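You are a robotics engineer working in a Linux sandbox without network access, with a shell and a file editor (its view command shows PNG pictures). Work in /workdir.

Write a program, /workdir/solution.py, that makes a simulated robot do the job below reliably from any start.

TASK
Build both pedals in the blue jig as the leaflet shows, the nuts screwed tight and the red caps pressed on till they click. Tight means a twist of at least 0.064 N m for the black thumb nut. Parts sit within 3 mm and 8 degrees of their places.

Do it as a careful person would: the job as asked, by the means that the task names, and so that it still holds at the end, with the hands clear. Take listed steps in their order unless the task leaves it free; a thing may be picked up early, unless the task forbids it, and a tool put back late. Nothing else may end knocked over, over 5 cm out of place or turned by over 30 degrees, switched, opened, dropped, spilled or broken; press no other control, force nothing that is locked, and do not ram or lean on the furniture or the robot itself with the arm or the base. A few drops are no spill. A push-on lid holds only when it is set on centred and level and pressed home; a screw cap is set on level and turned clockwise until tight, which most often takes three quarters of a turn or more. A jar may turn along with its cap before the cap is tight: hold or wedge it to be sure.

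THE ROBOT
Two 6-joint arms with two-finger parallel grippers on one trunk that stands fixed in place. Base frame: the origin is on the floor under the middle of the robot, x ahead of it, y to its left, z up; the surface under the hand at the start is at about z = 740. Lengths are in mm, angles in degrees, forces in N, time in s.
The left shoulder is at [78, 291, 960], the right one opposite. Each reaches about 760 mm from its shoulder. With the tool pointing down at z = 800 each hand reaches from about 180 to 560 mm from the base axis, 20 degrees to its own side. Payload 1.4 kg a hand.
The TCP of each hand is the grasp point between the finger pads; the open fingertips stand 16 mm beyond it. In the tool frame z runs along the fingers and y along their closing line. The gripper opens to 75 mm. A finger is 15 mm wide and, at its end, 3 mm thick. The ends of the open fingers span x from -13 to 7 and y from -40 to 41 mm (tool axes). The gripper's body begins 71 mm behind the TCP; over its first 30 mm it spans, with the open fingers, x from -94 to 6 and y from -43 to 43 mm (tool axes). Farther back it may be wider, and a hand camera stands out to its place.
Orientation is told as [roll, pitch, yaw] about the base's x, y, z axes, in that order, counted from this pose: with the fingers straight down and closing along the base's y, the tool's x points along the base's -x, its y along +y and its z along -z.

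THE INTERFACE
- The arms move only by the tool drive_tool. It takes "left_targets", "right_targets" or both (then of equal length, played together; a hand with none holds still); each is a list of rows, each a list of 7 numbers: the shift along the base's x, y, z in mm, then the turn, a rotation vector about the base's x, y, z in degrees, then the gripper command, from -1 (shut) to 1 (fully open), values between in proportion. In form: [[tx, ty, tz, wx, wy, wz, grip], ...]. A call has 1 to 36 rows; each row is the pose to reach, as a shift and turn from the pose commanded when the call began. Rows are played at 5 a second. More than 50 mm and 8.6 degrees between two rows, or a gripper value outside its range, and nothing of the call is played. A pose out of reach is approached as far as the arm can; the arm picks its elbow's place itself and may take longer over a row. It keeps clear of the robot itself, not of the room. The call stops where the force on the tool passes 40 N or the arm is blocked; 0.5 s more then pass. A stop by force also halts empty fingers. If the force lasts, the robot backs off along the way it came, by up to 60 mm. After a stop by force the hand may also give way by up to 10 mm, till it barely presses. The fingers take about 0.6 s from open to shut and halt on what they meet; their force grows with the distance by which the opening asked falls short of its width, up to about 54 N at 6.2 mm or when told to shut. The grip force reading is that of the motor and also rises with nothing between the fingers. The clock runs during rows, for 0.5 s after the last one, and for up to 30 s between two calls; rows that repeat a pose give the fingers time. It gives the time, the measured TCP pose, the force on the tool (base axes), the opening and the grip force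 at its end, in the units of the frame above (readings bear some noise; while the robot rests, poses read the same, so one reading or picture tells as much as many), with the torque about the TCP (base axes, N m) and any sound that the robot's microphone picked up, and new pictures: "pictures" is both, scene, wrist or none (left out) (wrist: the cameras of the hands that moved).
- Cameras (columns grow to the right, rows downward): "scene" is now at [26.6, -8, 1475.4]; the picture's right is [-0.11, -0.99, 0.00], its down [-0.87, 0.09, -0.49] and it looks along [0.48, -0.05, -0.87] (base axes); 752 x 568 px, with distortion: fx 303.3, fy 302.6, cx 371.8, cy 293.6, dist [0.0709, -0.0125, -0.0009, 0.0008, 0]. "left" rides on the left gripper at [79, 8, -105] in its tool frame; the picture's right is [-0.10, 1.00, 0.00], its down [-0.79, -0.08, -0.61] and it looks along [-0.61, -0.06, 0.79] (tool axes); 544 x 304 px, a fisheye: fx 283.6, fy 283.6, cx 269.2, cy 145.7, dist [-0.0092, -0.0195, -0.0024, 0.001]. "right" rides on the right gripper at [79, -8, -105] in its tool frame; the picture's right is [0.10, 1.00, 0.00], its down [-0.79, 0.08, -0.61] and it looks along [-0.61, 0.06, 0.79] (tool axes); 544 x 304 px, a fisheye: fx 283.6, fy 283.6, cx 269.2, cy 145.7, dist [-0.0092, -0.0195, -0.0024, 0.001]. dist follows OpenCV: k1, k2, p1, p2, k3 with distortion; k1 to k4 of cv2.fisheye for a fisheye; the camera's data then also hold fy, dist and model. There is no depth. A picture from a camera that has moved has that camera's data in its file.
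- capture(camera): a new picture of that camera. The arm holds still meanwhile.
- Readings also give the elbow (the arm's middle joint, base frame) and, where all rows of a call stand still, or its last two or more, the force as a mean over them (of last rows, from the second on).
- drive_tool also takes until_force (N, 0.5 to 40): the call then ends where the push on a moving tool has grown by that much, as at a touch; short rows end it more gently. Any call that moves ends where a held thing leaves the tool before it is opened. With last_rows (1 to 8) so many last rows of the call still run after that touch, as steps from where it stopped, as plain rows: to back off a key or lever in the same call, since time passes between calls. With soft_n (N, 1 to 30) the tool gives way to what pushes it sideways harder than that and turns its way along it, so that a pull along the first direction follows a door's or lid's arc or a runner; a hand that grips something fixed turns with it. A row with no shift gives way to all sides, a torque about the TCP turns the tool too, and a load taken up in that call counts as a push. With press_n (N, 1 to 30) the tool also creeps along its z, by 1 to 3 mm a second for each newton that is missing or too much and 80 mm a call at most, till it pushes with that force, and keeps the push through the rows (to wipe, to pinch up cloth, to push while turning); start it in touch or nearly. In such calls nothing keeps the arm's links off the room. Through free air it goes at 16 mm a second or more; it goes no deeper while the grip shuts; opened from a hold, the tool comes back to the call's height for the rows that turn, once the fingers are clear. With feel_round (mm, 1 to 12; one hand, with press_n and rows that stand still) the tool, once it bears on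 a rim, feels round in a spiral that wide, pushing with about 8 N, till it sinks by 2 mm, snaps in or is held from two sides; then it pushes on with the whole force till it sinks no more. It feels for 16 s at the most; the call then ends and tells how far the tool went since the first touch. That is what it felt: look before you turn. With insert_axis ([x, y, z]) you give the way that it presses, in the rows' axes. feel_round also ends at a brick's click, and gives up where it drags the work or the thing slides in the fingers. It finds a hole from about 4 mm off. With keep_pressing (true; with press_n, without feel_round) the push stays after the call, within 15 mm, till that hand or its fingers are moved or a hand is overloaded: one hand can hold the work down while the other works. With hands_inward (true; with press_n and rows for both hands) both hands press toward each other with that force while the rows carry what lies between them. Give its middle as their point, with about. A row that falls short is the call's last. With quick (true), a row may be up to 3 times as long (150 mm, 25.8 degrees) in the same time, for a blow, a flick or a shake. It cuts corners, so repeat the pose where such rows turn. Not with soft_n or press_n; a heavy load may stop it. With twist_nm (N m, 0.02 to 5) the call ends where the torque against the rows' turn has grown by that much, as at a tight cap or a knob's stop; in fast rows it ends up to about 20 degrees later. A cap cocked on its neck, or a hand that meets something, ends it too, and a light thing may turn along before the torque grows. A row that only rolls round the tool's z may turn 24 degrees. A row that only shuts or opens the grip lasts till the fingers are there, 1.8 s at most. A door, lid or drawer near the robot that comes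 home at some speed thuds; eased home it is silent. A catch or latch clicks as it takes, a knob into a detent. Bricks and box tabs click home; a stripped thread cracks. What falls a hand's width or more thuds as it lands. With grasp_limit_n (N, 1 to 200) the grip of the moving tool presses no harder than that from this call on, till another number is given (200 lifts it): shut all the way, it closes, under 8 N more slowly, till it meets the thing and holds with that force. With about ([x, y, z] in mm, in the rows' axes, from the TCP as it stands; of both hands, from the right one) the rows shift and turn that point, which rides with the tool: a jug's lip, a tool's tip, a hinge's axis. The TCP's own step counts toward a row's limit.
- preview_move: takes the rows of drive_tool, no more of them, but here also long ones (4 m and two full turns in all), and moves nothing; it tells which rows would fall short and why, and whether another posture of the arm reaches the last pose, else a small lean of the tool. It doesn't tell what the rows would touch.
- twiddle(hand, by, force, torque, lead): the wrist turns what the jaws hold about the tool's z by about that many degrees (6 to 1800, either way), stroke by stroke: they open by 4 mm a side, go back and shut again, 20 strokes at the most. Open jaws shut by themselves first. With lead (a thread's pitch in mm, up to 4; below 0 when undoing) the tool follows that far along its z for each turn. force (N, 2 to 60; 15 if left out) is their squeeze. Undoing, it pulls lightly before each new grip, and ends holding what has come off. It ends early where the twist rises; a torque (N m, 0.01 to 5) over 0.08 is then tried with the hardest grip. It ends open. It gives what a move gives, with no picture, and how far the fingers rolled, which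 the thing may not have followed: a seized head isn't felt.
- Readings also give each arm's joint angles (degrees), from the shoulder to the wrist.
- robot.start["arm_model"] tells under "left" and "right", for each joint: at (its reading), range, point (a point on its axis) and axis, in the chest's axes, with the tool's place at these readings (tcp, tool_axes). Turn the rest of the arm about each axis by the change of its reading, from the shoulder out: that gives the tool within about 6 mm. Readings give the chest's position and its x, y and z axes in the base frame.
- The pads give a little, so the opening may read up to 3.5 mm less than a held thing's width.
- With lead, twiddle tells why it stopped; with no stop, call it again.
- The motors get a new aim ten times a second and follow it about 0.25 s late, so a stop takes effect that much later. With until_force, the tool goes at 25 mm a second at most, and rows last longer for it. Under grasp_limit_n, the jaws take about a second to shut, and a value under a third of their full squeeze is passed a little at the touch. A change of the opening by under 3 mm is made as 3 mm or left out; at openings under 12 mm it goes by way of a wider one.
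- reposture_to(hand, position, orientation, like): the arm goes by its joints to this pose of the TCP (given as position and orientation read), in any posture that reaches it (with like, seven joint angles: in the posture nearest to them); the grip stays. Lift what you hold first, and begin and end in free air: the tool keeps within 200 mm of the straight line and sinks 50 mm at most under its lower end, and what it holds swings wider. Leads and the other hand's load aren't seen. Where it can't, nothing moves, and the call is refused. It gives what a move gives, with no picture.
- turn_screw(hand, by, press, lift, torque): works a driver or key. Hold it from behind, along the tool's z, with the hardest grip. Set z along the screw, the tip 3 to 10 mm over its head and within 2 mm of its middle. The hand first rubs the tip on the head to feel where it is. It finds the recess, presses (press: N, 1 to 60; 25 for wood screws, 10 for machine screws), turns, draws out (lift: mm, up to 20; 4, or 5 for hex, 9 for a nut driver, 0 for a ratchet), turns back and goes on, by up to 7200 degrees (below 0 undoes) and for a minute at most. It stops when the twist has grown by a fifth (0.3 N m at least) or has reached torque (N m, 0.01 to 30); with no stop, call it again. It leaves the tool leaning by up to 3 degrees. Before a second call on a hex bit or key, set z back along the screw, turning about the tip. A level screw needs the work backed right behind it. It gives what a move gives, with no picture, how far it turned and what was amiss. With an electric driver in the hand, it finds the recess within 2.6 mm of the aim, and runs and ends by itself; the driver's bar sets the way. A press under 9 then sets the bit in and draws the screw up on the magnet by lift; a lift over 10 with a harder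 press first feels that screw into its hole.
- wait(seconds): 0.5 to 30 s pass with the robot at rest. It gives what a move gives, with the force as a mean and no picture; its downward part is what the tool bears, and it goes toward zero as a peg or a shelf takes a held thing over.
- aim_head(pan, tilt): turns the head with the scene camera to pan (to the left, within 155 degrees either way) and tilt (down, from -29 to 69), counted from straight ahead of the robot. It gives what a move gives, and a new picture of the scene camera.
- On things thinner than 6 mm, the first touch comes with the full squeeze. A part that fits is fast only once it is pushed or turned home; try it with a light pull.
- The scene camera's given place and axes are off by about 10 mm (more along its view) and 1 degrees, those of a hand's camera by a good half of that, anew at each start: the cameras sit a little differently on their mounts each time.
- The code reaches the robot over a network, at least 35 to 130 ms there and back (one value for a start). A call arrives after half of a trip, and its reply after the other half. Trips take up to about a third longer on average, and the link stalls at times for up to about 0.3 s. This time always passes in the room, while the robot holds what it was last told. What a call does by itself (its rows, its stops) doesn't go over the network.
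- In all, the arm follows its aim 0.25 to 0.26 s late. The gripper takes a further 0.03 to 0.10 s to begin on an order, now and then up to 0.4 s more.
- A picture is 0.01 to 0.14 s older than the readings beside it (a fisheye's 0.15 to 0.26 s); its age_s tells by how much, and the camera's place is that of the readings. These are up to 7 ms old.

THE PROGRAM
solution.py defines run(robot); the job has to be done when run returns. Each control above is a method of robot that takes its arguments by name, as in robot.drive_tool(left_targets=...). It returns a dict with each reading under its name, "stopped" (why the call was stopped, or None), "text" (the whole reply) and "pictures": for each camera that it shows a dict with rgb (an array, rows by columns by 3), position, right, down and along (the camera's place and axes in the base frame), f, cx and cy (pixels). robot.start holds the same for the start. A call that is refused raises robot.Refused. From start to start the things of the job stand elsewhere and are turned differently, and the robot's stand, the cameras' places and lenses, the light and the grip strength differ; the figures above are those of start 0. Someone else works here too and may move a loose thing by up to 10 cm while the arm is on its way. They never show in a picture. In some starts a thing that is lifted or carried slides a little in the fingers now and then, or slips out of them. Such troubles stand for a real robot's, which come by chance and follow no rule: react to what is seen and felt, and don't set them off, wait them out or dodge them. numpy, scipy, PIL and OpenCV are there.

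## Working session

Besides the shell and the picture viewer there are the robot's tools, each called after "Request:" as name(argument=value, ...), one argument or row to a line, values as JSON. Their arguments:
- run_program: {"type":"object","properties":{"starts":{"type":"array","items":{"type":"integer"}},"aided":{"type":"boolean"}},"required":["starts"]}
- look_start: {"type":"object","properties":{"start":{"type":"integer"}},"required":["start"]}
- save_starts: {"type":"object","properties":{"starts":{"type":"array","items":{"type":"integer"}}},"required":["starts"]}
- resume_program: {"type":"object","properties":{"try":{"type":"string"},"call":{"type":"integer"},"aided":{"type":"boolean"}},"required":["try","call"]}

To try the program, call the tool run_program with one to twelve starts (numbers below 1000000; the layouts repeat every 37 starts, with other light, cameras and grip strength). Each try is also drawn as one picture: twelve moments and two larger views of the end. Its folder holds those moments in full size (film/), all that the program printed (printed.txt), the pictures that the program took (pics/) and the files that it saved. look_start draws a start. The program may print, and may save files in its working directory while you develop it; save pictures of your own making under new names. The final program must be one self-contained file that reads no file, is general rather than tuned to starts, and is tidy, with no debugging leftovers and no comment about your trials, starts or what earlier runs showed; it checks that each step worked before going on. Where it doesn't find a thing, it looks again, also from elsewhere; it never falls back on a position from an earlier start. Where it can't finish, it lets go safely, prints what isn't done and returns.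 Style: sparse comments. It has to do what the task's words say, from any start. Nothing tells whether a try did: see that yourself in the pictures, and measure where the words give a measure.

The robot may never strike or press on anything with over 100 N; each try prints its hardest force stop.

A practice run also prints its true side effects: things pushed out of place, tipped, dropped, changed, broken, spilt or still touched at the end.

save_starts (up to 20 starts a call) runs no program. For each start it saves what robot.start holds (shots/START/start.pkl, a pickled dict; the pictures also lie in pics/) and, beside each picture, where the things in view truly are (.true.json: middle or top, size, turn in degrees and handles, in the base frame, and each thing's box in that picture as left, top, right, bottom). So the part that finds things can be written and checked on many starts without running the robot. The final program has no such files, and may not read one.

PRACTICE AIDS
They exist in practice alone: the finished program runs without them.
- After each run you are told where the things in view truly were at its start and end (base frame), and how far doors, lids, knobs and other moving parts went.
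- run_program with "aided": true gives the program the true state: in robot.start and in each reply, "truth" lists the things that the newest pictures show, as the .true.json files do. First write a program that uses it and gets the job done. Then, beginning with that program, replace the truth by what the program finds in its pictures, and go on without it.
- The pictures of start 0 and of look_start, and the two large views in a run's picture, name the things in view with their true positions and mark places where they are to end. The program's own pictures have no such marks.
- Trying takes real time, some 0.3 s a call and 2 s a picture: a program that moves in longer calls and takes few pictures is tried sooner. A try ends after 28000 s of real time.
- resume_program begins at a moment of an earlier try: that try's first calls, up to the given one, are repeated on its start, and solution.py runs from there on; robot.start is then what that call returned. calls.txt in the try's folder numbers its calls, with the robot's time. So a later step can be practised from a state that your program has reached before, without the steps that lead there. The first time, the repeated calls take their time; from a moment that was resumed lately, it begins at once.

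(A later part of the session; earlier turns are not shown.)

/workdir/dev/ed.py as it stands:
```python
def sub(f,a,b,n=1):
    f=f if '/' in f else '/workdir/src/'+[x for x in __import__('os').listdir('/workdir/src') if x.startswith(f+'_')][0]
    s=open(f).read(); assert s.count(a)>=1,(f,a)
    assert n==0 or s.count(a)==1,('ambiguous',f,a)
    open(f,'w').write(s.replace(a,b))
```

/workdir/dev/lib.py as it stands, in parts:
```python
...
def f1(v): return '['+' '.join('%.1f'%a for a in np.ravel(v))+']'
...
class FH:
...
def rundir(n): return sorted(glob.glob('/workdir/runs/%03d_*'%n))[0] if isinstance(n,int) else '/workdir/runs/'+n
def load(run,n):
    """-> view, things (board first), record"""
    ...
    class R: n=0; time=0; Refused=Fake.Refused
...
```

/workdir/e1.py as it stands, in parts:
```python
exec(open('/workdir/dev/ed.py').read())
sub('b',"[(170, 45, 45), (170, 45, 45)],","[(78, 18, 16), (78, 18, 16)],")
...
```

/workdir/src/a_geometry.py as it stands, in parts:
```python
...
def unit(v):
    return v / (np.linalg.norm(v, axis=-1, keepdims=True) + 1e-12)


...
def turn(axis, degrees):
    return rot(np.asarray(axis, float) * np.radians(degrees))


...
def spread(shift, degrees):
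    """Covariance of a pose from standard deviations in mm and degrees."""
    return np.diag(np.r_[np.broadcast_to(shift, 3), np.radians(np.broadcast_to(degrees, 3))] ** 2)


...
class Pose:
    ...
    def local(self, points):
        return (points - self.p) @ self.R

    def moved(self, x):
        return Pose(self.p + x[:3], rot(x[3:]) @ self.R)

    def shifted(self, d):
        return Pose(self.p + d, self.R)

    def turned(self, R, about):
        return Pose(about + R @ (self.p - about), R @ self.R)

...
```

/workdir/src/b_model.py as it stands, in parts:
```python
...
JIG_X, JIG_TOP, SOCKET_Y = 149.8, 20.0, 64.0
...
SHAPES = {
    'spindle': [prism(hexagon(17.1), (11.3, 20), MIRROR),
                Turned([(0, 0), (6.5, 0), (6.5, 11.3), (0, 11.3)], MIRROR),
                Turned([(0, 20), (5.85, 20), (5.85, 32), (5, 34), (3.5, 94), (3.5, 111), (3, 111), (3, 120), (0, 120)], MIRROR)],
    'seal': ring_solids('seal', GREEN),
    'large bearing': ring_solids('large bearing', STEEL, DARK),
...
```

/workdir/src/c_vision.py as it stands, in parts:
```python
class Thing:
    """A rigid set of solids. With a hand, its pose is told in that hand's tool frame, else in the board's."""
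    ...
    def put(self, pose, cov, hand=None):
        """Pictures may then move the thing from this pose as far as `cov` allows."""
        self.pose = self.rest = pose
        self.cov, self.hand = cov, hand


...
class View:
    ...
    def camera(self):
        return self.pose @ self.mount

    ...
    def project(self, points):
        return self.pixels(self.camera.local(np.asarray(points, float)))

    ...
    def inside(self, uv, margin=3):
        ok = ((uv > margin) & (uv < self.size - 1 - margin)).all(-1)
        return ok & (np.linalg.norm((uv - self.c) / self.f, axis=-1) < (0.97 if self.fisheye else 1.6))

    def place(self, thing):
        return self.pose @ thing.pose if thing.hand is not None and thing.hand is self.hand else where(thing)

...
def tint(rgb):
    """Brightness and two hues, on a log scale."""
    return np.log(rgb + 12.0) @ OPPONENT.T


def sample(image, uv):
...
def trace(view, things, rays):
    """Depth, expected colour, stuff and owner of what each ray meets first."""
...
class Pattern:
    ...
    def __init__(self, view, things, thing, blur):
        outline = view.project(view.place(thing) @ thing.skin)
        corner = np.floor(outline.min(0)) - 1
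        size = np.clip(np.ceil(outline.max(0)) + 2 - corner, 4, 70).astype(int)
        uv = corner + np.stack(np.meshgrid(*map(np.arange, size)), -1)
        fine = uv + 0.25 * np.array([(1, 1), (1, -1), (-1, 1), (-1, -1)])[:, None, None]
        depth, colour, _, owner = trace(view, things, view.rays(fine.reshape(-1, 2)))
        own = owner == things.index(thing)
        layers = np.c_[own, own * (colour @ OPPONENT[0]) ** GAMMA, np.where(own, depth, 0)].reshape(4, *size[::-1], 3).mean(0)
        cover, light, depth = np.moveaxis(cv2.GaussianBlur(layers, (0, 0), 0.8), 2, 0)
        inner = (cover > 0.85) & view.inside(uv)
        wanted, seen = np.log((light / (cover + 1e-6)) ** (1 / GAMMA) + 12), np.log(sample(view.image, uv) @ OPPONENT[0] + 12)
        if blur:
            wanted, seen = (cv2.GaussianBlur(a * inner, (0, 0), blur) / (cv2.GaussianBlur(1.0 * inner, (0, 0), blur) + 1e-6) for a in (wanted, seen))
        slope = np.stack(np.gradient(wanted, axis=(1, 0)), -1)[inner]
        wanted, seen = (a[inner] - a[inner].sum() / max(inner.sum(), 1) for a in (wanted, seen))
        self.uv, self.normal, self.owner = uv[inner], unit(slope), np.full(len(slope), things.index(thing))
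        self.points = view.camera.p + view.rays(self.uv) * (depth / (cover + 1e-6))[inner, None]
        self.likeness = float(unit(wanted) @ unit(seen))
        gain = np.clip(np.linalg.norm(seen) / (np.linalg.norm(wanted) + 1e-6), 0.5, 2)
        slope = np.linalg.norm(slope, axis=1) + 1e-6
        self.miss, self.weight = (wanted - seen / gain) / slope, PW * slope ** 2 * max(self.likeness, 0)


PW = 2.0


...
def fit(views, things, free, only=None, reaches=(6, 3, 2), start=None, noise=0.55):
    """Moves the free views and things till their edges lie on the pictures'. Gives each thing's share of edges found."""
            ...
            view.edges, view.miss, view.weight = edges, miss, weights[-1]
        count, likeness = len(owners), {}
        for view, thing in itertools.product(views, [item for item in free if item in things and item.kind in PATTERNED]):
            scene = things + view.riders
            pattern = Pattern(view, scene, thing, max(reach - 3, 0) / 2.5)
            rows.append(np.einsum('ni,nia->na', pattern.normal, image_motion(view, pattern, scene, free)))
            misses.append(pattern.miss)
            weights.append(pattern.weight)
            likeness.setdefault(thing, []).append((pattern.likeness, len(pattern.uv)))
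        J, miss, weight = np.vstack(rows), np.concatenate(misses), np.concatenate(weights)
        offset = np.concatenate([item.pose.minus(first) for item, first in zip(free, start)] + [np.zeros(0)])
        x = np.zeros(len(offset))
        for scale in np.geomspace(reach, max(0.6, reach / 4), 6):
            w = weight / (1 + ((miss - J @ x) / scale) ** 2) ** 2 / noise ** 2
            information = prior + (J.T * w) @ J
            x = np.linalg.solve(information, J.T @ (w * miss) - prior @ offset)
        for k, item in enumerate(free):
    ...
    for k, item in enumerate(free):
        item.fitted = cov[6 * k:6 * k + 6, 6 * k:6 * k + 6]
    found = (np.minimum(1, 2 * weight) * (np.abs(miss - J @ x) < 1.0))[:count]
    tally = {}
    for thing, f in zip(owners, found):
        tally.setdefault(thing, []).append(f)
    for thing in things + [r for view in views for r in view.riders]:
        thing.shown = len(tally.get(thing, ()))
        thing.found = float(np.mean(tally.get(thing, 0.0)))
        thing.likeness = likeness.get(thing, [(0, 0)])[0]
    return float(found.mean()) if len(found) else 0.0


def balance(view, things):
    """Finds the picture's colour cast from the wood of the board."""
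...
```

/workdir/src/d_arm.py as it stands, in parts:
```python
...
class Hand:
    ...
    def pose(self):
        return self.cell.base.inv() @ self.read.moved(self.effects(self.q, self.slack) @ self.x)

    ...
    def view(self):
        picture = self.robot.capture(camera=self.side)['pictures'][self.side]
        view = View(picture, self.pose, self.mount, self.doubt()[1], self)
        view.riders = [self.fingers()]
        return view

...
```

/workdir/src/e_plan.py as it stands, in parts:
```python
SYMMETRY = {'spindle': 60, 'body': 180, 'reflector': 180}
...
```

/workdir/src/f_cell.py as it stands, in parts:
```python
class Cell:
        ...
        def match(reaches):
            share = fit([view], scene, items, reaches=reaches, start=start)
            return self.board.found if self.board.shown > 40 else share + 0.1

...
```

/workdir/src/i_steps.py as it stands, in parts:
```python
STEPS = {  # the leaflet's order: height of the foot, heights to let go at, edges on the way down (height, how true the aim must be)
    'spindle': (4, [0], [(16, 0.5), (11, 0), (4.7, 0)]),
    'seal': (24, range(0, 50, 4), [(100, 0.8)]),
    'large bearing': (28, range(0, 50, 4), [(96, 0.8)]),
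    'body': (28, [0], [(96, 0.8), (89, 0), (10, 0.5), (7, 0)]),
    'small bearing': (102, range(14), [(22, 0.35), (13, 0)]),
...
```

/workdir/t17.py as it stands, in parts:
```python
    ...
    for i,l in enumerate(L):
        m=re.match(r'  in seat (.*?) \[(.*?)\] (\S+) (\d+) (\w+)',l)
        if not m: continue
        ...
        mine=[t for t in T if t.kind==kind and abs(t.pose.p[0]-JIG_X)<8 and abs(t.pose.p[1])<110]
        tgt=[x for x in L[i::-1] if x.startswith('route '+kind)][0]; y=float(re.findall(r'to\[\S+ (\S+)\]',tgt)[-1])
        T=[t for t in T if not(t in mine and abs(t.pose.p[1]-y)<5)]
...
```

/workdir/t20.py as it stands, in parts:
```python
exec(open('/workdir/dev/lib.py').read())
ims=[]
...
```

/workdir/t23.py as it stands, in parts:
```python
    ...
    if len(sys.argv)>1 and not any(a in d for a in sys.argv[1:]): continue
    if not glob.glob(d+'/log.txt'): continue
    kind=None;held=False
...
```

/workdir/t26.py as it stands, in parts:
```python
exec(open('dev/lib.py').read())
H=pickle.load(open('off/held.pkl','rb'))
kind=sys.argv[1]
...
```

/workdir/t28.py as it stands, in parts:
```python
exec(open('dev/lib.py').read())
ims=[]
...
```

View /workdir/pics/a.png

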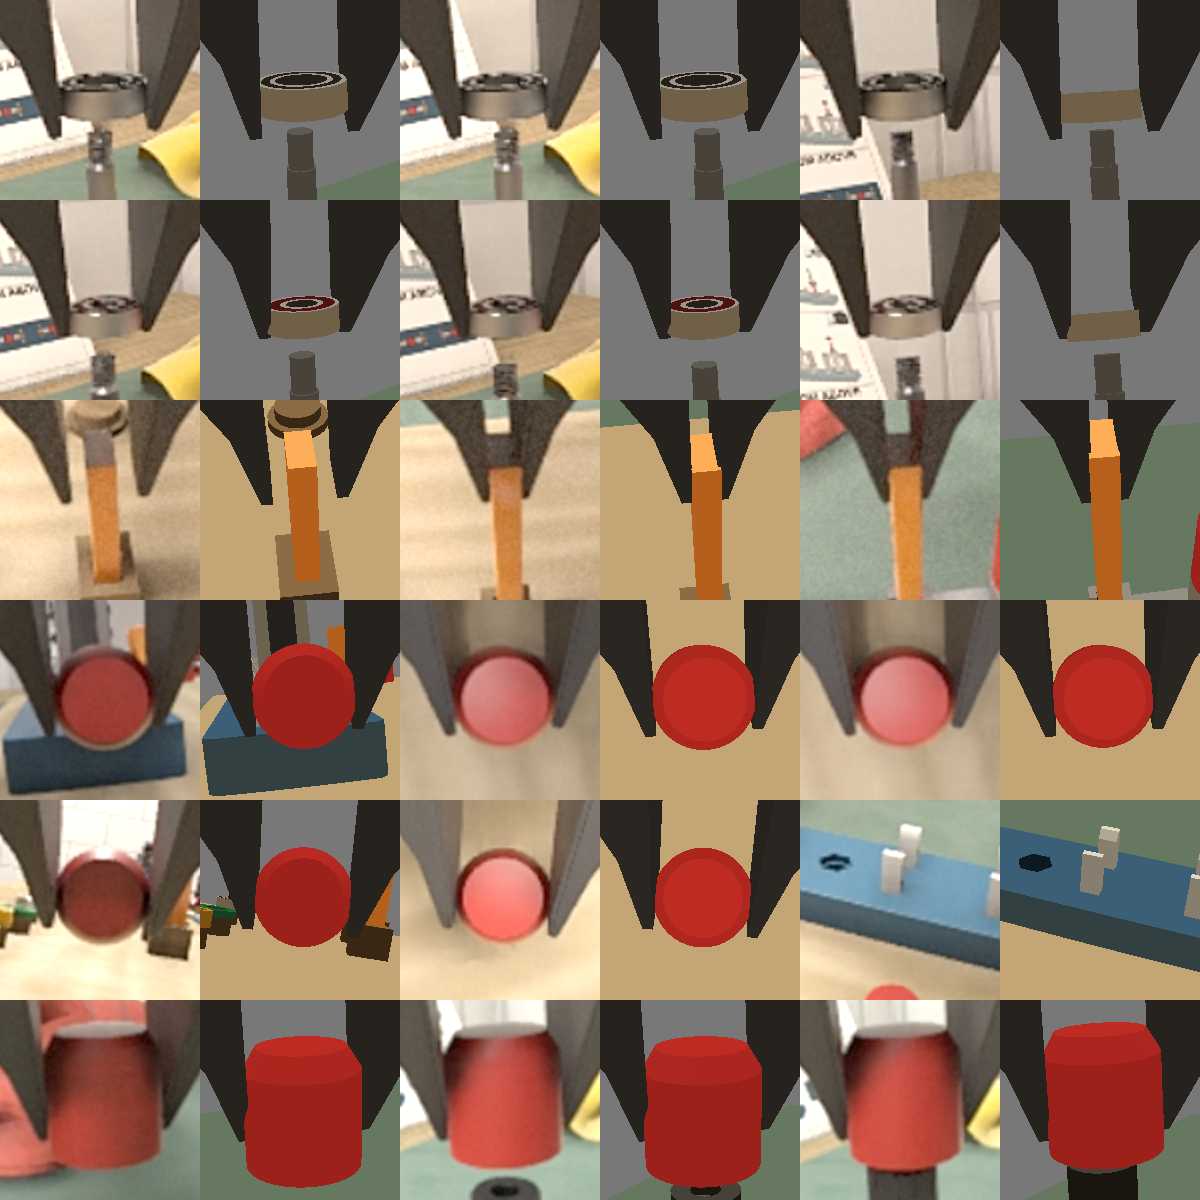

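```bash
cd /workdir; export OMP_NUM_THREADS=1; cat > t29.py <<'E'
exec(open('dev/lib.py').read())
import re
H=pickle.load(open('off/held.pkl','rb'))
def texture(view,things,part):
    outline=view.project(view.place(part)@part.skin)
    uv=np.stack(np.meshgrid(*np.linspace(np.maximum(outline.min(0),0),np.minimum(outline.max(0),view.size),40).T),-1).reshape(-1,2)
    rays=view.rays(uv); depth,_,_,owner=trace(view,things+view.riders,rays)
    own=(owner==things.index(part))&view.inside(uv)
    return view.place(part).local(view.camera.p+rays[own]*depth[own,None]),tint(sample(view.image,uv[own]))
def change(view,pose,tex):
    uv=view.project(view.pose@pose@tex[0]); ok=view.inside(uv)
    miss=tint(sample(view.image,uv[ok]))-tex[1][ok]
    return np.minimum(np.linalg.norm(miss-np.median(miss,0),axis=1),1).mean()
res=[]
slid={}
for run in {h[0] for h in H}:
    L=open(rundir(run)+'/log.txt').read().split('\n')
    for i,l in enumerate(L):
        if 'SLID' in l: slid[run,int(re.match(r'  #(\d+)',L[i-1]).group(1))]=np.array([float(x) for x in re.findall(r'-?\d+\.\d+',l)])
for run,n,k,tilt,shown,found in H:
    try: v0,T0,r0=load(run,n-1)
    except FileNotFoundError: continue
    v,T,r=load(run,n); t=[t for t in T if t.hand is not None][0]
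    t0=[a for a in T0 if a.hand is not None] or [a for a in T0 if a.free and a.kind==k]
    if not t0: continue
    t0=t0[0]; first=t0.hand is None
    if (run,n-1) in slid: s=slid[run,n-1]; t0.pose=t0.pose.moved(np.r_[s[:3],np.radians(s[3:6])])
    tex=texture(v0,T0,t0)
    if first and k not in SYMMETRY:
        pass
    c0=change(v,t.pose,tex)
    best=(9,)
    for sl in (-8,-6,-4,-3,3,4,6,8,10,12,14,16):
        for d in (0,10,-10):
            p=t.pose.turned(turn(Y,d),Z*7).shifted(-v.pose.R[2]*sl); best=min(best,(change(v,p,tex),sl,d))
    ch=None
    if (run,n) in slid: s=slid[run,n]; ch=change(v,t.pose.moved(np.r_[s[:3],np.radians(s[3:6])]),tex)
    res.append((k,first,c0,best[0]))
    if ch is not None or best[0]<c0: print(run,n,k,'first' if first else '','found %.2f'%found,'null %.2f'%c0,'best %.2f %d %d'%best,'SLID %.2f %s'%(ch,f1(s)) if ch is not None else '')
for k in STEPS:
  for f in (True,False):
    a=np.array([r[2:] for r in res if r[0]==k and r[1]==f]); print(k,f,len(a),np.percentile(a[:,0],[10,50,90]),np.percentile(a[:,1]-a[:,0],[5,10,50,90]))
E
time python3 t29.py
```

```text
020_start1 13 spindle first found 0.64 null 0.35 best 0.28 16 0 
020_start1 14 spindle  found 0.73 null 0.28 best 0.27 -3 -10 
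020_start1 20 seal first found 0.20 null 0.57 best 0.45 12 10 
020_start1 27 large bearing first found 0.67 null 0.52 best 0.49 -8 10 
020_start1 33 body first found 0.64 null 0.50 best 0.42 16 10 
020_start13 12 spindle first found 0.81 null 0.32 best 0.28 10 -10 
020_start13 23 large bearing first found 0.58 null 0.59 best 0.52 -8 10 
020_start13 28 body first found 0.53 null 0.49 best 0.40 16 10 
020_start13 54 bush first found 0.57 null 0.66 best 0.60 -8 10 
020_start13 60 bush  found 0.54 null 0.09 best 0.42 3 10 SLID 0.13 [-2.0 0.0 1.8 -0.2 -4.4 0.2 0.7]
020_start19 13 spindle first found 0.82 null 0.33 best 0.27 8 -10 
020_start19 14 spindle  found 0.85 null 0.25 best 0.23 -4 -10 
020_start19 18 seal first found 0.48 null 0.53 best 0.51 10 10 
020_start19 41 body  found 0.04 null 0.57 best 0.51 -8 10 
020_start4 14 spindle first found 0.86 null 0.33 best 0.28 10 -10 
020_start4 21 seal first found 0.29 null 0.58 best 0.57 3 -10 
020_start4 54 body  found 0.12 null 0.27 best 0.21 -6 0 
020_start4 57 body  found 0.13 null 0.15 best 0.14 -3 0 
020_start4 58 body  found 0.12 null 0.17 best 0.17 3 0 
021_start47 15 spindle first found 0.81 null 0.34 best 0.30 10 -10 
021_start47 28 body first found 0.64 null 0.57 best 0.52 -3 10 
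021_start47 29 body  found 0.50 null 0.52 best 0.50 3 0 
021_start47 35 spindle first found 0.91 null 0.34 best 0.30 12 -10 
021_start47 59 large bearing first found 0.67 null 0.58 best 0.51 -8 10 
021_start47 66 body first found 0.66 null 0.49 best 0.40 16 10 
021_start47 77 body first found 0.63 null 0.52 best 0.40 16 0 
021_start47 97 bush first found 0.77 null 0.65 best 0.53 16 10 
021_start47 153 cap first found 0.74 null 0.61 best 0.40 16 10 
021_start47 162 cap first found 0.26 null 0.33 best 0.30 3 10 
021_start47 163 cap  found 0.43 null 0.39 best 0.35 -3 -10 SLID 0.42 [-2.4 0.1 2.7 -0.1 -0.2 -0.3 0.6]
021_start47 188 reflector first found 0.57 null 0.39 best 0.31 16 0 
021_start47 196 reflector first found 0.61 null 0.40 best 0.33 16 0 
021_start47 204 reflector first found 0.74 null 0.35 best 0.31 16 0 
021_start47 209 reflector first found 0.61 null 0.32 best 0.29 4 0 
021_start47 211 reflector  found 0.68 null 0.04 best 0.16 3 0 SLID 0.10 [0.8 0.4 -1.7 -0.7 1.1 -1.6 0.9]
021_start52 16 body  found 0.47 null 0.32 best 0.31 8 0 
021_start52 24 body first found 0.45 null 0.40 best 0.35 -8 10 
021_start52 40 spindle first found 0.71 null 0.32 best 0.28 6 -10 
021_start52 52 spindle first found 0.76 null 0.38 best 0.30 8 -10 
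021_start52 80 body first found 0.66 null 0.42 best 0.37 16 0 
021_start52 89 body first found 0.54 null 0.59 best 0.57 -8 10 
021_start52 106 body first found 0.54 null 0.29 best 0.27 4 10 
021_start52 233 reflector first found 0.62 null 0.34 best 0.26 12 0 
021_start52 238 reflector first found 0.74 null 0.36 best 0.24 12 0 
021_start52 246 reflector first found 0.77 null 0.36 best 0.24 14 0 
021_start52 253 reflector first found 0.70 null 0.38 best 0.25 14 0 
021_start56 12 spindle first found 0.87 null 0.37 best 0.33 6 -10 
021_start56 18 spindle first found 0.72 null 0.34 best 0.30 14 -10 
021_start56 19 spindle  found 0.79 null 0.25 best 0.23 -3 0 
021_start56 32 seal first found 0.49 null 0.54 best 0.45 10 10 
021_start60 12 spindle first found 0.92 null 0.26 best 0.25 10 -10 
021_start60 19 spindle first found 0.46 null 0.47 best 0.31 16 0 SLID 0.33 [7.1 0.9 9.3 -0.3 4.8 2.3 0.8]
021_start60 20 spindle  found 0.79 null 0.28 best 0.27 -4 -10 
021_start60 32 seal first found 0.36 null 0.39 best 0.38 3 -10 
021_start60 63 body first found 0.51 null 0.54 best 0.44 16 10 
021_start60 71 body first found 0.58 null 0.35 best 0.31 14 10 
021_start60 94 bush first found 0.96 null 0.64 best 0.58 -6 10 
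021_start60 155 cap first found 0.30 null 0.48 best 0.45 8 10 
021_start60 156 cap  found 0.56 null 0.37 best 0.30 3 -10 
021_start60 169 reflector first found 0.55 null 0.31 best 0.30 3 0 
021_start60 175 reflector first found 0.64 null 0.27 best 0.27 3 0 
022_start0 13 spindle first found 0.88 null 0.33 best 0.30 10 -10 
022_start0 21 spindle first found 0.64 null 0.32 best 0.28 12 -10 
022_start0 43 seal first found 0.30 null 0.43 best 0.42 3 -10 
022_start13 12 spindle first found 0.74 null 0.31 best 0.28 12 -10 
022_start13 19 spindle first found 0.65 null 0.34 best 0.32 8 -10 
022_start13 24 spindle first found 0.79 null 0.31 best 0.25 16 -10 
022_start13 49 seal first found 0.34 null 0.33 best 0.33 3 -10 
022_start19 19 spindle first found 0.86 null 0.34 best 0.29 8 -10 
022_start19 44 seal first found 0.42 null 0.51 best 0.50 10 10 
022_start4 14 spindle first found 0.90 null 0.29 best 0.27 8 -10 
022_start4 19 spindle first found 0.87 null 0.32 best 0.26 12 -10 
022_start4 29 spindle first found 0.61 null 0.43 best 0.33 -3 10 
022_start4 30 spindle  found 0.80 null 0.39 best 0.34 16 0 
022_start4 31 spindle  found 0.88 null 0.15 best 0.13 -3 0 
022_start4 36 spindle first found 0.76 null 0.25 best 0.22 14 -10 
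022_start4 62 seal first found 0.42 null 0.66 best 0.42 12 10 
024_start0 13 spindle first found 0.88 null 0.34 best 0.30 10 -10 
024_start0 19 spindle first found 0.80 null 0.33 best 0.26 10 -10 
024_start0 34 seal first found 0.29 null 0.81 best 0.64 -8 -10 
024_start0 35 seal  found 0.23 null 0.17 best 0.17 4 -10 
024_start0 41 seal first found 0.35 null 0.43 best 0.42 3 -10 
024_start0 42 seal  found 0.51 null 0.30 best 0.30 3 -10 
024_start0 51 large bearing first found 0.70 null 0.48 best 0.43 16 10 
024_start0 58 large bearing first found 0.30 null 0.43 best 0.40 -6 10 
024_start0 59 large bearing  found 0.21 null 0.62 best 0.48 -4 0 
024_start0 61 large bearing  found 0.19 null 0.25 best 0.17 6 10 
024_start0 66 body first found 0.19 null 0.47 best 0.40 12 10 SLID 0.42 [5.6 -0.3 14.5 -0.1 -3.2 -0.9 0.6]
024_start0 80 body first found 0.62 null 0.52 best 0.43 14 0 
024_start0 95 small bearing first found 0.48 null 0.29 best 0.28 3 10 
024_start0 96 small bearing  found 0.49 null 0.31 best 0.29 -6 10 SLID 0.28 [0.9 -0.0 -0.5 -0.1 9.0 1.1 0.7]
024_start13 13 spindle first found 0.73 null 0.31 best 0.26 10 -10 
024_start13 20 spindle first found 0.83 null 0.33 best 0.31 12 -10 
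024_start13 32 seal first found 0.00 null 0.66 best 0.46 -6 -10 
024_start13 33 seal  found 0.38 null 0.75 best 0.67 3 0 
024_start13 39 seal first found 0.26 null 0.63 best 0.44 16 10 
024_start13 51 large bearing first found 0.44 null 0.56 best 0.42 16 10 
024_start13 58 large bearing first found 0.56 null 0.60 best 0.52 -8 10 
024_start13 69 large bearing first found 0.15 null 0.45 best 0.42 4 -10 
024_start13 70 large bearing  found 0.09 null 0.43 best 0.34 -8 10 
024_start13 76 large bearing  found 0.16 null 0.42 best 0.13 -6 10 
024_start13 80 large bearing  found 0.21 null 0.26 best 0.23 -4 -10 
024_start13 118 body first found 0.55 null 0.54 best 0.48 16 0 
024_start19 21 spindle first found 0.85 null 0.33 best 0.29 6 -10 
024_start19 22 spindle  found 0.83 null 0.26 best 0.24 -4 -10 
024_start19 28 seal first found 0.39 null 0.52 best 0.51 10 10 
024_start19 37 seal first found 0.25 null 0.38 best 0.36 6 -10 
024_start19 42 seal first found 0.43 null 0.52 best 0.52 10 10 
024_start19 64 body first found 0.60 null 0.45 best 0.40 14 10 
024_start4 14 spindle first found 0.89 null 0.29 best 0.26 8 -10 
024_start4 19 spindle first found 0.88 null 0.33 best 0.28 12 -10 
024_start4 34 seal first found 0.45 null 0.67 best 0.43 16 10 
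024_start4 51 large bearing first found 0.39 null 0.44 best 0.39 -3 0 SLID 0.50 [2.4 -0.5 4.2 -1.2 47.4 2.0 0.6]
024_start4 57 body first found 0.55 null 0.44 best 0.36 16 10 
025_start39 37 spindle first found 0.82 null 0.32 best 0.29 8 -10 
025_start39 38 spindle  found 0.90 null 0.23 best 0.23 -3 0 
025_start39 49 seal first found 0.28 null 0.54 best 0.42 10 10 
025_start39 55 large bearing first found 0.56 null 0.60 best 0.41 16 10 
025_start39 58 large bearing  found 0.50 null 0.06 best 0.37 3 10 SLID 0.34 [-2.8 0.0 8.4 -0.1 13.3 0.5 0.6]
025_start39 84 body first found 0.57 null 0.54 best 0.48 16 10 
025_start39 85 body  found 0.64 null 0.50 best 0.48 -3 10 
025_start39 110 body first found 0.63 null 0.41 best 0.37 16 10 
025_start39 127 small bearing first found 0.34 null 0.56 best 0.25 16 10 
025_start39 129 small bearing  found 0.42 null 0.06 best 0.31 3 10 SLID 0.20 [1.8 0.1 1.0 -0.0 15.5 -0.1 0.8]
025_start39 248 cap  found 0.58 null 0.14 best 0.14 3 10 
025_start39 249 cap  found 0.37 null 0.14 best 0.11 -3 -10 SLID 0.20 [4.1 0.5 -4.4 -0.1 15.2 1.6 0.6]
025_start39 250 cap  found 0.43 null 0.20 best 0.19 3 10 
025_start39 255 cap  found 0.15 null 0.15 best 0.14 4 10 
025_start39 257 cap  found 0.16 null 0.28 best 0.21 -3 0 
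025_start39 258 cap  found 0.10 null 0.16 best 0.13 4 10 
025_start39 260 cap  found 0.10 null 0.17 best 0.15 4 10 
025_start40 22 body  found 0.37 null 0.37 best 0.36 -3 0 
025_start40 30 spindle first found 0.92 null 0.33 best 0.30 6 -10 
025_start40 38 spindle first found 0.50 null 0.41 best 0.28 12 -10 SLID 0.30 [-0.0 -0.6 9.5 -1.9 -3.2 -4.8 0.8]
025_start40 39 spindle  found 0.81 null 0.25 best 0.22 -3 -10 
025_start40 48 seal first found 0.11 null 0.61 best 0.52 12 10 
025_start40 53 seal first found 0.35 null 0.50 best 0.46 12 10 
025_start40 59 large bearing first found 0.73 null 0.49 best 0.36 16 10 
025_start40 66 large bearing first found 0.63 null 0.43 best 0.31 10 10 
025_start40 71 body first found 0.61 null 0.46 best 0.42 16 -10 
025_start40 81 body first found 0.64 null 0.40 best 0.32 16 0 
025_start40 86 body  found 0.32 null 0.26 best 0.16 6 0 SLID 0.12 [-0.5 -0.3 5.5 0.2 -3.9 -0.3 0.7]
025_start44 13 spindle first found 0.85 null 0.33 best 0.30 12 -10 
025_start44 21 spindle first found 0.85 null 0.33 best 0.30 10 -10 
025_start44 26 seal first found 0.65 null 0.27 best 0.27 3 -10 
025_start44 61 cap first found 0.61 null 0.49 best 0.47 4 10 
025_start44 69 body first found 0.37 null 0.32 best 0.21 8 0 SLID 0.09 [7.2 -0.4 -2.2 -0.4 3.8 -0.6 0.6]
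025_start44 78 body first found 0.54 null 0.45 best 0.39 16 -10 
025_start44 79 body  found 0.55 null 0.47 best 0.46 -4 0 
025_start44 116 bush  found 0.86 null 0.67 best 0.65 -8 10 
025_start44 123 bush  found 0.72 null 0.64 best 0.61 -3 -10 
025_start44 166 cap first found 0.52 null 0.62 best 0.60 4 10 
025_start44 184 cap first found 0.44 null 0.41 best 0.29 16 0 
025_start44 192 cap first found 0.58 null 0.51 best 0.48 4 10 
025_start44 208 reflector first found 0.64 null 0.35 best 0.32 3 -10 
025_start44 220 reflector first found 0.46 null 0.31 best 0.32 8 -10 SLID 0.38 [0.1 0.2 -6.6 0.1 -0.9 0.1 0.6]
025_start44 222 reflector  found 0.68 null 0.10 best 0.17 -3 -10 SLID 0.26 [-1.9 -0.3 4.9 0.5 -3.6 0.5 0.8]
025_start45 13 cap first found 0.72 null 0.64 best 0.55 -4 10 
025_start45 21 cap first found 0.42 null 0.36 best 0.32 3 10 
025_start45 22 cap  found 0.41 null 0.46 best 0.42 -3 -10 
025_start45 28 spindle first found 0.87 null 0.35 best 0.31 10 -10 
025_start45 29 spindle  found 0.97 null 0.27 best 0.27 -3 -10 
025_start45 34 spindle first found 0.88 null 0.35 best 0.32 6 -10 
025_start45 46 seal first found 0.40 null 0.38 best 0.38 3 -10 
025_start45 63 body first found 0.59 null 0.27 best 0.26 -6 10 
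025_start45 64 body  found 0.38 null 0.34 best 0.32 14 0 
025_start45 72 body  found 0.12 null 0.47 best 0.46 16 -10 
025_start45 80 body first found 0.53 null 0.79 best 0.65 -8 -10 
025_start48 29 spindle first found 0.87 null 0.29 best 0.29 6 -10 
025_start48 34 spindle first found 0.86 null 0.34 best 0.27 8 -10 
025_start48 35 spindle  found 0.78 null 0.27 best 0.24 -3 -10 
025_start48 47 seal first found 0.40 null 0.56 best 0.49 -8 10 
025_start62 19 cap  found 0.68 null 0.17 best 0.42 -3 10 SLID 0.23 [-0.8 -0.0 1.0 0.0 4.1 0.0 0.9]
025_start62 26 cap  found 0.41 null 0.48 best 0.43 -8 -10 SLID 0.49 [-3.4 -0.1 3.1 0.0 -1.2 0.1 0.6]
025_start62 39 spindle first found 0.83 null 0.31 best 0.28 4 -10 
025_start62 45 spindle first found 0.88 null 0.33 best 0.29 8 -10 
025_start62 46 spindle  found 0.79 null 0.27 best 0.26 -3 -10 
025_start62 57 seal first found 0.44 null 0.54 best 0.50 10 10 
025_start62 63 large bearing first found 0.56 null 0.43 best 0.40 10 10 
025_start62 75 body first found 0.60 null 0.39 best 0.37 12 -10 
025_start62 239 reflector first found 0.76 null 0.29 best 0.23 4 -10 
025_start62 246 reflector first found 0.77 null 0.28 best 0.18 4 -10 
025_start62 254 reflector first found 0.73 null 0.29 best 0.23 14 0 
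025_start70 12 spindle first found 0.91 null 0.29 best 0.26 6 -10 
025_start70 19 spindle first found 0.79 null 0.31 best 0.28 6 -10 
025_start70 20 spindle  found 0.84 null 0.25 best 0.24 -3 -10 
025_start70 32 seal first found 0.59 null 0.52 best 0.52 -8 10 
025_start70 43 large bearing first found 0.59 null 0.50 best 0.44 16 10 
025_start70 50 body first found 0.63 null 0.43 best 0.37 4 10 
025_start70 70 body first found 0.54 null 0.43 best 0.36 16 -10 
025_start70 71 body  found 0.60 null 0.46 best 0.45 -6 0 
025_start70 178 cap first found 0.10 null 0.43 best 0.42 -3 -10 
025_start70 179 cap  found 0.16 null 0.22 best 0.26 -3 -10 SLID 0.37 [-2.7 -0.9 -1.9 0.2 2.2 -2.5 0.6]
025_start70 202 reflector first found 0.74 null 0.34 best 0.24 14 0 
025_start70 209 reflector first found 0.79 null 0.31 best 0.22 14 0 
025_start70 215 reflector first found 0.71 null 0.37 best 0.27 6 0 
025_start70 222 reflector first found 0.70 null 0.27 best 0.25 12 0 
025_start93 12 spindle first found 0.91 null 0.31 best 0.28 6 -10 
025_start93 18 spindle first found 0.74 null 0.40 best 0.32 16 0 
025_start93 19 spindle  found 0.78 null 0.25 best 0.24 -3 0 
025_start93 31 seal first found 0.54 null 0.53 best 0.53 -8 10 
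025_start93 62 body first found 0.62 null 0.45 best 0.41 16 10 
025_start93 73 small bearing  found 0.33 null 0.14 best 0.41 12 10 SLID 0.51 [0.5 0.4 -6.9 -1.6 24.0 5.2 0.6]
025_start93 74 small bearing  found 0.42 null 0.48 best 0.26 -3 -10 
025_start93 75 small bearing  found 0.44 null 0.36 best 0.29 3 10 SLID 0.56 [6.4 0.2 0.5 0.8 3.7 -3.9 0.6]
spindle True 47 [0.29 0.33 0.38] [-0.1  -0.07 -0.04 -0.02]
spindle False 110 [0.04 0.08 0.26] [-0.02 -0.01  0.06  0.09]
seal True 48 [0.3  0.5  0.61] [-0.19 -0.14 -0.    0.05]
seal False 56 [0.07 0.29 0.43] [0.   0.03 0.14 0.44]
large bearing True 38 [0.39 0.44 0.56] [-0.13 -0.09  0.05  0.12]
large bearing False 68 [0.05 0.18 0.28] [-0.06  0.01  0.18  0.31]
body True 53 [0.14 0.39 0.54] [-0.1  -0.09 -0.02  0.09]
body False 245 [0.03 0.06 0.23] [-0.    0.02  0.09  0.13]
small bearing True 28 [0.26 0.31 0.45] [0.   0.03 0.1  0.17]
small bearing False 63 [0.04 0.1  0.31] [0.01 0.1  0.28 0.39]
bush True 17 [0.3  0.4  0.68] [-0.08 -0.06  0.15  0.25]
bush False 45 [0.06 0.11 0.27] [0.25 0.31 0.42 0.5 ]
nut True 14 [0.23 0.27 0.32] [0.04 0.04 0.15 0.18]
nut False 53 [0.07 0.11 0.21] [0.12 0.15 0.24 0.33]
cap True 32 [nan nan nan] [nan nan nan nan]
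cap False 120 [0.05 0.1  0.27] [-0.02  0.01  0.07  0.1 ]
reflector True 24 [0.26 0.31 0.37] [-0.12 -0.11 -0.05  0.01]
reflector False 61 [0.04 0.12 0.26] [0.03 0.04 0.09 0.16]
numpy/_core/fromnumeric.py:3860: RuntimeWarning: Mean of empty slice.
  return _methods._mean(a, axis=axis, dtype=dtype,
numpy/_core/_methods.py:136: RuntimeWarning: invalid value encountered in divide
  ret = um.true_divide(
/workdir/t29.py:13: RuntimeWarning: Mean of empty slice.
  return np.minimum(np.linalg.norm(miss-np.median(miss,0),axis=1),1).mean()
numpy/_core/_methods.py:144: RuntimeWarning: invalid value encountered in scalar divide
  ret = ret.dtype.type(ret / rcount)

real	1m6.381s
user	1m5.484s
sys	0m0.647s
```

```bash
cd /workdir; export OMP_NUM_THREADS=1; python3 - <<'E'
exec(open('/workdir/dev/ed.py').read())
sub('c','''PW * slope ** 2 * max(self.likeness, 0)


PW = 2.0
''','''2 * slope ** 2 * max(self.likeness, 0)
''')
sub('c','''self.likeness = float(unit(wanted) @ unit(seen))''','''self.likeness = float(unit(wanted) @ unit(seen)) * min(1, len(seen) / 150)''')
sub('c','''.append((pattern.likeness, len(pattern.uv)))''','''.append(pattern.likeness)''')
sub('c','''        thing.found = float(np.mean(tally.get(thing, 0.0)))
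        thing.likeness = likeness.get(thing, [(0, 0)])[0]
''','''        share = float(np.mean(tally.get(thing, 0.0)))
        thing.found = share + (1 - share) * max(0, max(likeness.get(thing, [0])) - 0.25)
        thing.dbg = share, max(likeness.get(thing, [0])) #DEV
''')
E
cat > t30.py <<'E'
exec(open('/workdir/dev/lib.py').read())
import re
order=list(STEPS)
def scan(v,T,kind,y):
    home=Pose((JIG_X,y,STEPS[kind][0])); t=Thing(kind,SHAPES[kind]); out=[]
    for h in np.arange(0,STEPS[kind][2][0][0]+3 if kind!='large bearing' else 60,2.5):
        t.put(home.shifted(Z*h),spread((.4,.4,1.5),2)); fit([v],T+[t],[t],only=[t],reaches=(4,2,2))
        if t.pose.p[2]-home.p[2]>-1.8: out.append((t.found*min(1,t.shown/8),t.pose.p[2]-home.p[2],t.shown,*t.dbg))
    out.sort(reverse=True)
    other=[o for o in out if abs(o[1]-out[0][1])>2]
    return '%.2f@%.0f(n%d e%.2f l%.2f) next %.2f@%.0f'%(*out[0],*other[0][:2])
for run in sys.argv[1:]:
    L=open(rundir(run)+'/log.txt').read().split('\n')
    for i,l in enumerate(L):
        m=re.match(r'  in seat (.*?) \[(.*?)\] (\S+) (\d+) (\w+)',l)
        if not m: continue
        kind=m.group(1)
        if kind not in('body','small bearing'): continue
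        n=int(next(re.match(r'  #(\d+)',x) for x in L[i::-1] if x.startswith('  #')).group(1))
        v,T,r=load(run,n); balance(v,T)
        tgt=[x for x in L[i::-1] if x.startswith('route '+kind) and 'to[' in x][0]; y=float(re.findall(r'to\[\S+ (\S+)\]',tgt)[-1])
        T=[t for t in T if not(t.kind==kind and abs(t.pose.p[0]-JIG_X)<8 and abs(t.pose.p[1]-y)<5)]
        if kind=='body':
            if m.group(5)=='True': print('   absent',run,n,scan(v,T+[Thing(kind,SHAPES[kind],Pose((JIG_X,y,28)))],'small bearing',y))
        else: print(run,n,'was',m.group(2),m.group(3),'now',scan(v,T,kind,y))
E
(python3 t30.py 021_start47 021_start52 021_start60 025_start39 025_start40 > o1.txt &  python3 t30.py 025_start44 025_start45 025_start62 025_start70 025_start93 > o2.txt; wait); cat o1.txt o2.txt | sort
```

```text
   absent 021_start47 74 0.17@5(n36 e0.17 l-0.30) next 0.09@0
   absent 021_start47 80 0.23@1(n28 e0.00 l0.48) next 0.13@13
   absent 021_start52 109 0.25@9(n62 e0.25 l-0.09) next 0.21@15
   absent 021_start52 85 0.50@3(n27 e0.32 l0.51) next 0.27@8
   absent 021_start60 68 0.10@22(n80 e0.10 l0.13) next 0.09@19
   absent 021_start60 75 0.12@5(n41 e0.12 l-0.24) next 0.11@12
   absent 025_start39 117 0.22@-2(n9 e0.22 l0.01) next 0.17@12
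   absent 025_start39 123 0.36@13(n82 e0.33 l0.29) next 0.25@1
   absent 025_start40 77 0.45@15(n81 e0.36 l0.39) next 0.33@21
   absent 025_start40 88 0.13@4(n55 e0.13 l-0.12) next 0.12@8
   absent 025_start44 58 0.11@6(n63 e0.11 l-0.29) next 0.05@12
   absent 025_start44 94 0.10@5(n37 e0.10 l-0.24) next 0.07@10
   absent 025_start45 105 0.27@0(n27 e0.00 l0.52) next 0.19@23
   absent 025_start45 90 0.26@22(n38 e0.26 l0.04) next 0.19@12
   absent 025_start62 120 0.55@8(n53 e0.38 l0.52) next 0.35@-0
   absent 025_start62 84 1.00@0(n9 e1.00 l0.00) next 0.37@6
   absent 025_start70 58 0.27@13(n49 e0.27 l-0.07) next 0.22@9
   absent 025_start70 84 0.20@21(n27 e0.20 l-0.11) next 0.16@3
   absent 025_start93 59 0.20@19(n44 e0.20 l0.00) next 0.17@15
   absent 025_start93 67 0.22@10(n40 e0.22 l-0.08) next 0.11@3
021_start47 86 was 0.1 0.0 -0.1 0.93 now 1.00@-0(n25 e1.00 l0.92) next 0.12@3
021_start47 91 was 0.1 -0.3 5.0 0.57 now 0.77@5(n39 e0.61 l0.67) next 0.15@12
021_start47 93 was -0.1 -0.2 -0.2 0.94 now 0.92@0(n27 e0.82 l0.80) next 0.17@10
021_start52 116 was -0.1 0.1 5.2 0.40 now 0.73@5(n38 e0.44 l0.77) next 0.12@10
021_start52 119 was 0.0 0.0 -0.2 0.68 now 0.90@-0(n22 e0.79 l0.77) next 0.15@7
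021_start52 128 was 0.0 -0.0 0.0 0.35 now 0.41@5(n35 e0.18 l0.52) next 0.18@8
021_start52 129 was 0.0 -0.0 0.0 0.35 now 0.60@6(n23 e0.42 l0.56) next 0.17@12
021_start52 130 was -0.0 0.1 11.3 0.36 now 0.44@11(n19 e0.43 l0.26) next 0.26@19
021_start52 133 was 0.1 0.2 -0.2 0.57 now 0.75@-0(n24 e0.51 l0.74) next 0.09@4
021_start60 81 was 0.0 -0.2 5.5 0.56 now 0.72@5(n46 e0.51 l0.68) next 0.10@13
021_start60 83 was 0.1 0.0 -0.4 0.88 now 0.92@-0(n24 e0.88 l0.59) next 0.22@10
021_start60 89 was 0.1 0.2 5.0 0.70 now 0.91@5(n37 e0.74 l0.92) next 0.10@14
021_start60 91 was 0.1 0.1 -0.4 0.98 now 0.99@-1(n23 e0.98 l0.93) next 0.23@2
025_start39 131 was -0.2 -0.2 6.2 0.61 now 0.55@5(n7 e0.62 l-0.04) next 0.47@21
025_start39 133 was 0.1 -0.1 -0.2 0.55 now 0.76@0(n26 e0.54 l0.73) next 0.14@8
025_start39 141 was 0.0 -0.2 -0.2 0.76 now 0.91@-0(n21 e0.81 l0.78) next 0.14@23
025_start40 105 was 0.0 0.0 0.0 0.35 now 0.31@13(n47 e0.22 l0.37) next 0.28@20
025_start40 106 was 0.0 0.0 0.0 0.35 now 0.22@6(n21 e0.22 l-0.24) next 0.17@17
025_start40 107 was 0.0 0.0 0.0 0.35 now 0.19@19(n22 e0.19 l-0.42) next 0.17@7
025_start40 108 was 0.0 0.0 0.0 0.35 now 0.25@14(n18 e0.20 l0.32) next 0.17@6
025_start40 94 was 0.0 0.1 -0.1 0.61 now 0.83@-0(n44 e0.64 l0.78) next 0.18@7
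025_start44 102 was -1.6 -0.7 4.1 0.51 now 0.71@4(n49 e0.54 l0.61) next 0.10@7
025_start44 105 was -0.0 0.0 -0.3 0.83 now 0.95@-1(n24 e0.89 l0.80) next 0.12@10
025_start44 112 was 0.1 0.0 -0.2 0.89 now 0.97@0(n28 e0.90 l0.91) next 0.13@10
025_start45 112 was 0.1 -0.1 -0.1 0.91 now 0.96@-0(n24 e0.90 l0.88) next 0.12@8
025_start45 118 was 0.0 -0.0 0.0 0.35 now 0.61@5(n33 e0.30 l0.69) next 0.11@19
025_start45 119 was 0.0 -0.0 0.0 0.35 now 0.27@6(n20 e0.27 l0.13) next 0.14@17
025_start45 120 was 0.0 -0.0 0.0 0.35 now 0.36@6(n14 e0.36 l0.02) next 0.34@10
025_start45 121 was 0.0 -0.0 0.0 0.35 now 0.26@5(n12 e0.26 l0.00) next 0.25@15
025_start62 128 was -0.0 -0.0 -0.0 0.35 now 0.45@5(n32 e0.29 l0.48) next 0.17@11
025_start62 129 was -0.0 -0.0 -0.0 0.35 now 0.39@5(n20 e0.39 l0.23) next 0.24@15
025_start62 130 was 0.1 -0.0 13.7 0.44 now 0.39@14(n20 e0.39 l0.21) next 0.37@11
025_start62 133 was 0.1 -0.1 -0.1 0.67 now 0.85@-0(n23 e0.74 l0.68) next 0.13@4
025_start62 140 was 0.1 0.1 -0.3 0.62 now 0.85@-0(n26 e0.64 l0.82) next 0.18@7
025_start70 100 was 0.1 -0.0 -0.2 0.81 now 0.92@-0(n22 e0.81 l0.84) next 0.06@13
025_start70 90 was 0.1 -0.0 -0.1 0.60 now 0.82@-0(n27 e0.59 l0.80) next 0.14@24
025_start70 98 was 0.2 0.1 4.9 0.47 now 0.68@5(n36 e0.46 l0.66) next 0.17@22
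025_start93 77 was -0.1 0.4 9.3 0.39 now 0.40@7(n37 e0.35 l0.33) next 0.39@9
025_start93 80 was -0.5 0.0 9.2 0.35 now 0.13@5(n39 e0.13 l-0.26) next 0.10@2
025_start93 81 was -0.5 0.0 9.2 0.35 now 0.21@6(n19 e0.21 l-0.26) next 0.17@17
025_start93 82 was -0.5 0.0 9.2 0.35 now 0.24@6(n14 e0.24 l-0.15) next 0.11@12
025_start93 83 was -0.5 0.0 9.2 0.35 now 0.19@16(n22 e0.19 l-0.15) next 0.17@5
```

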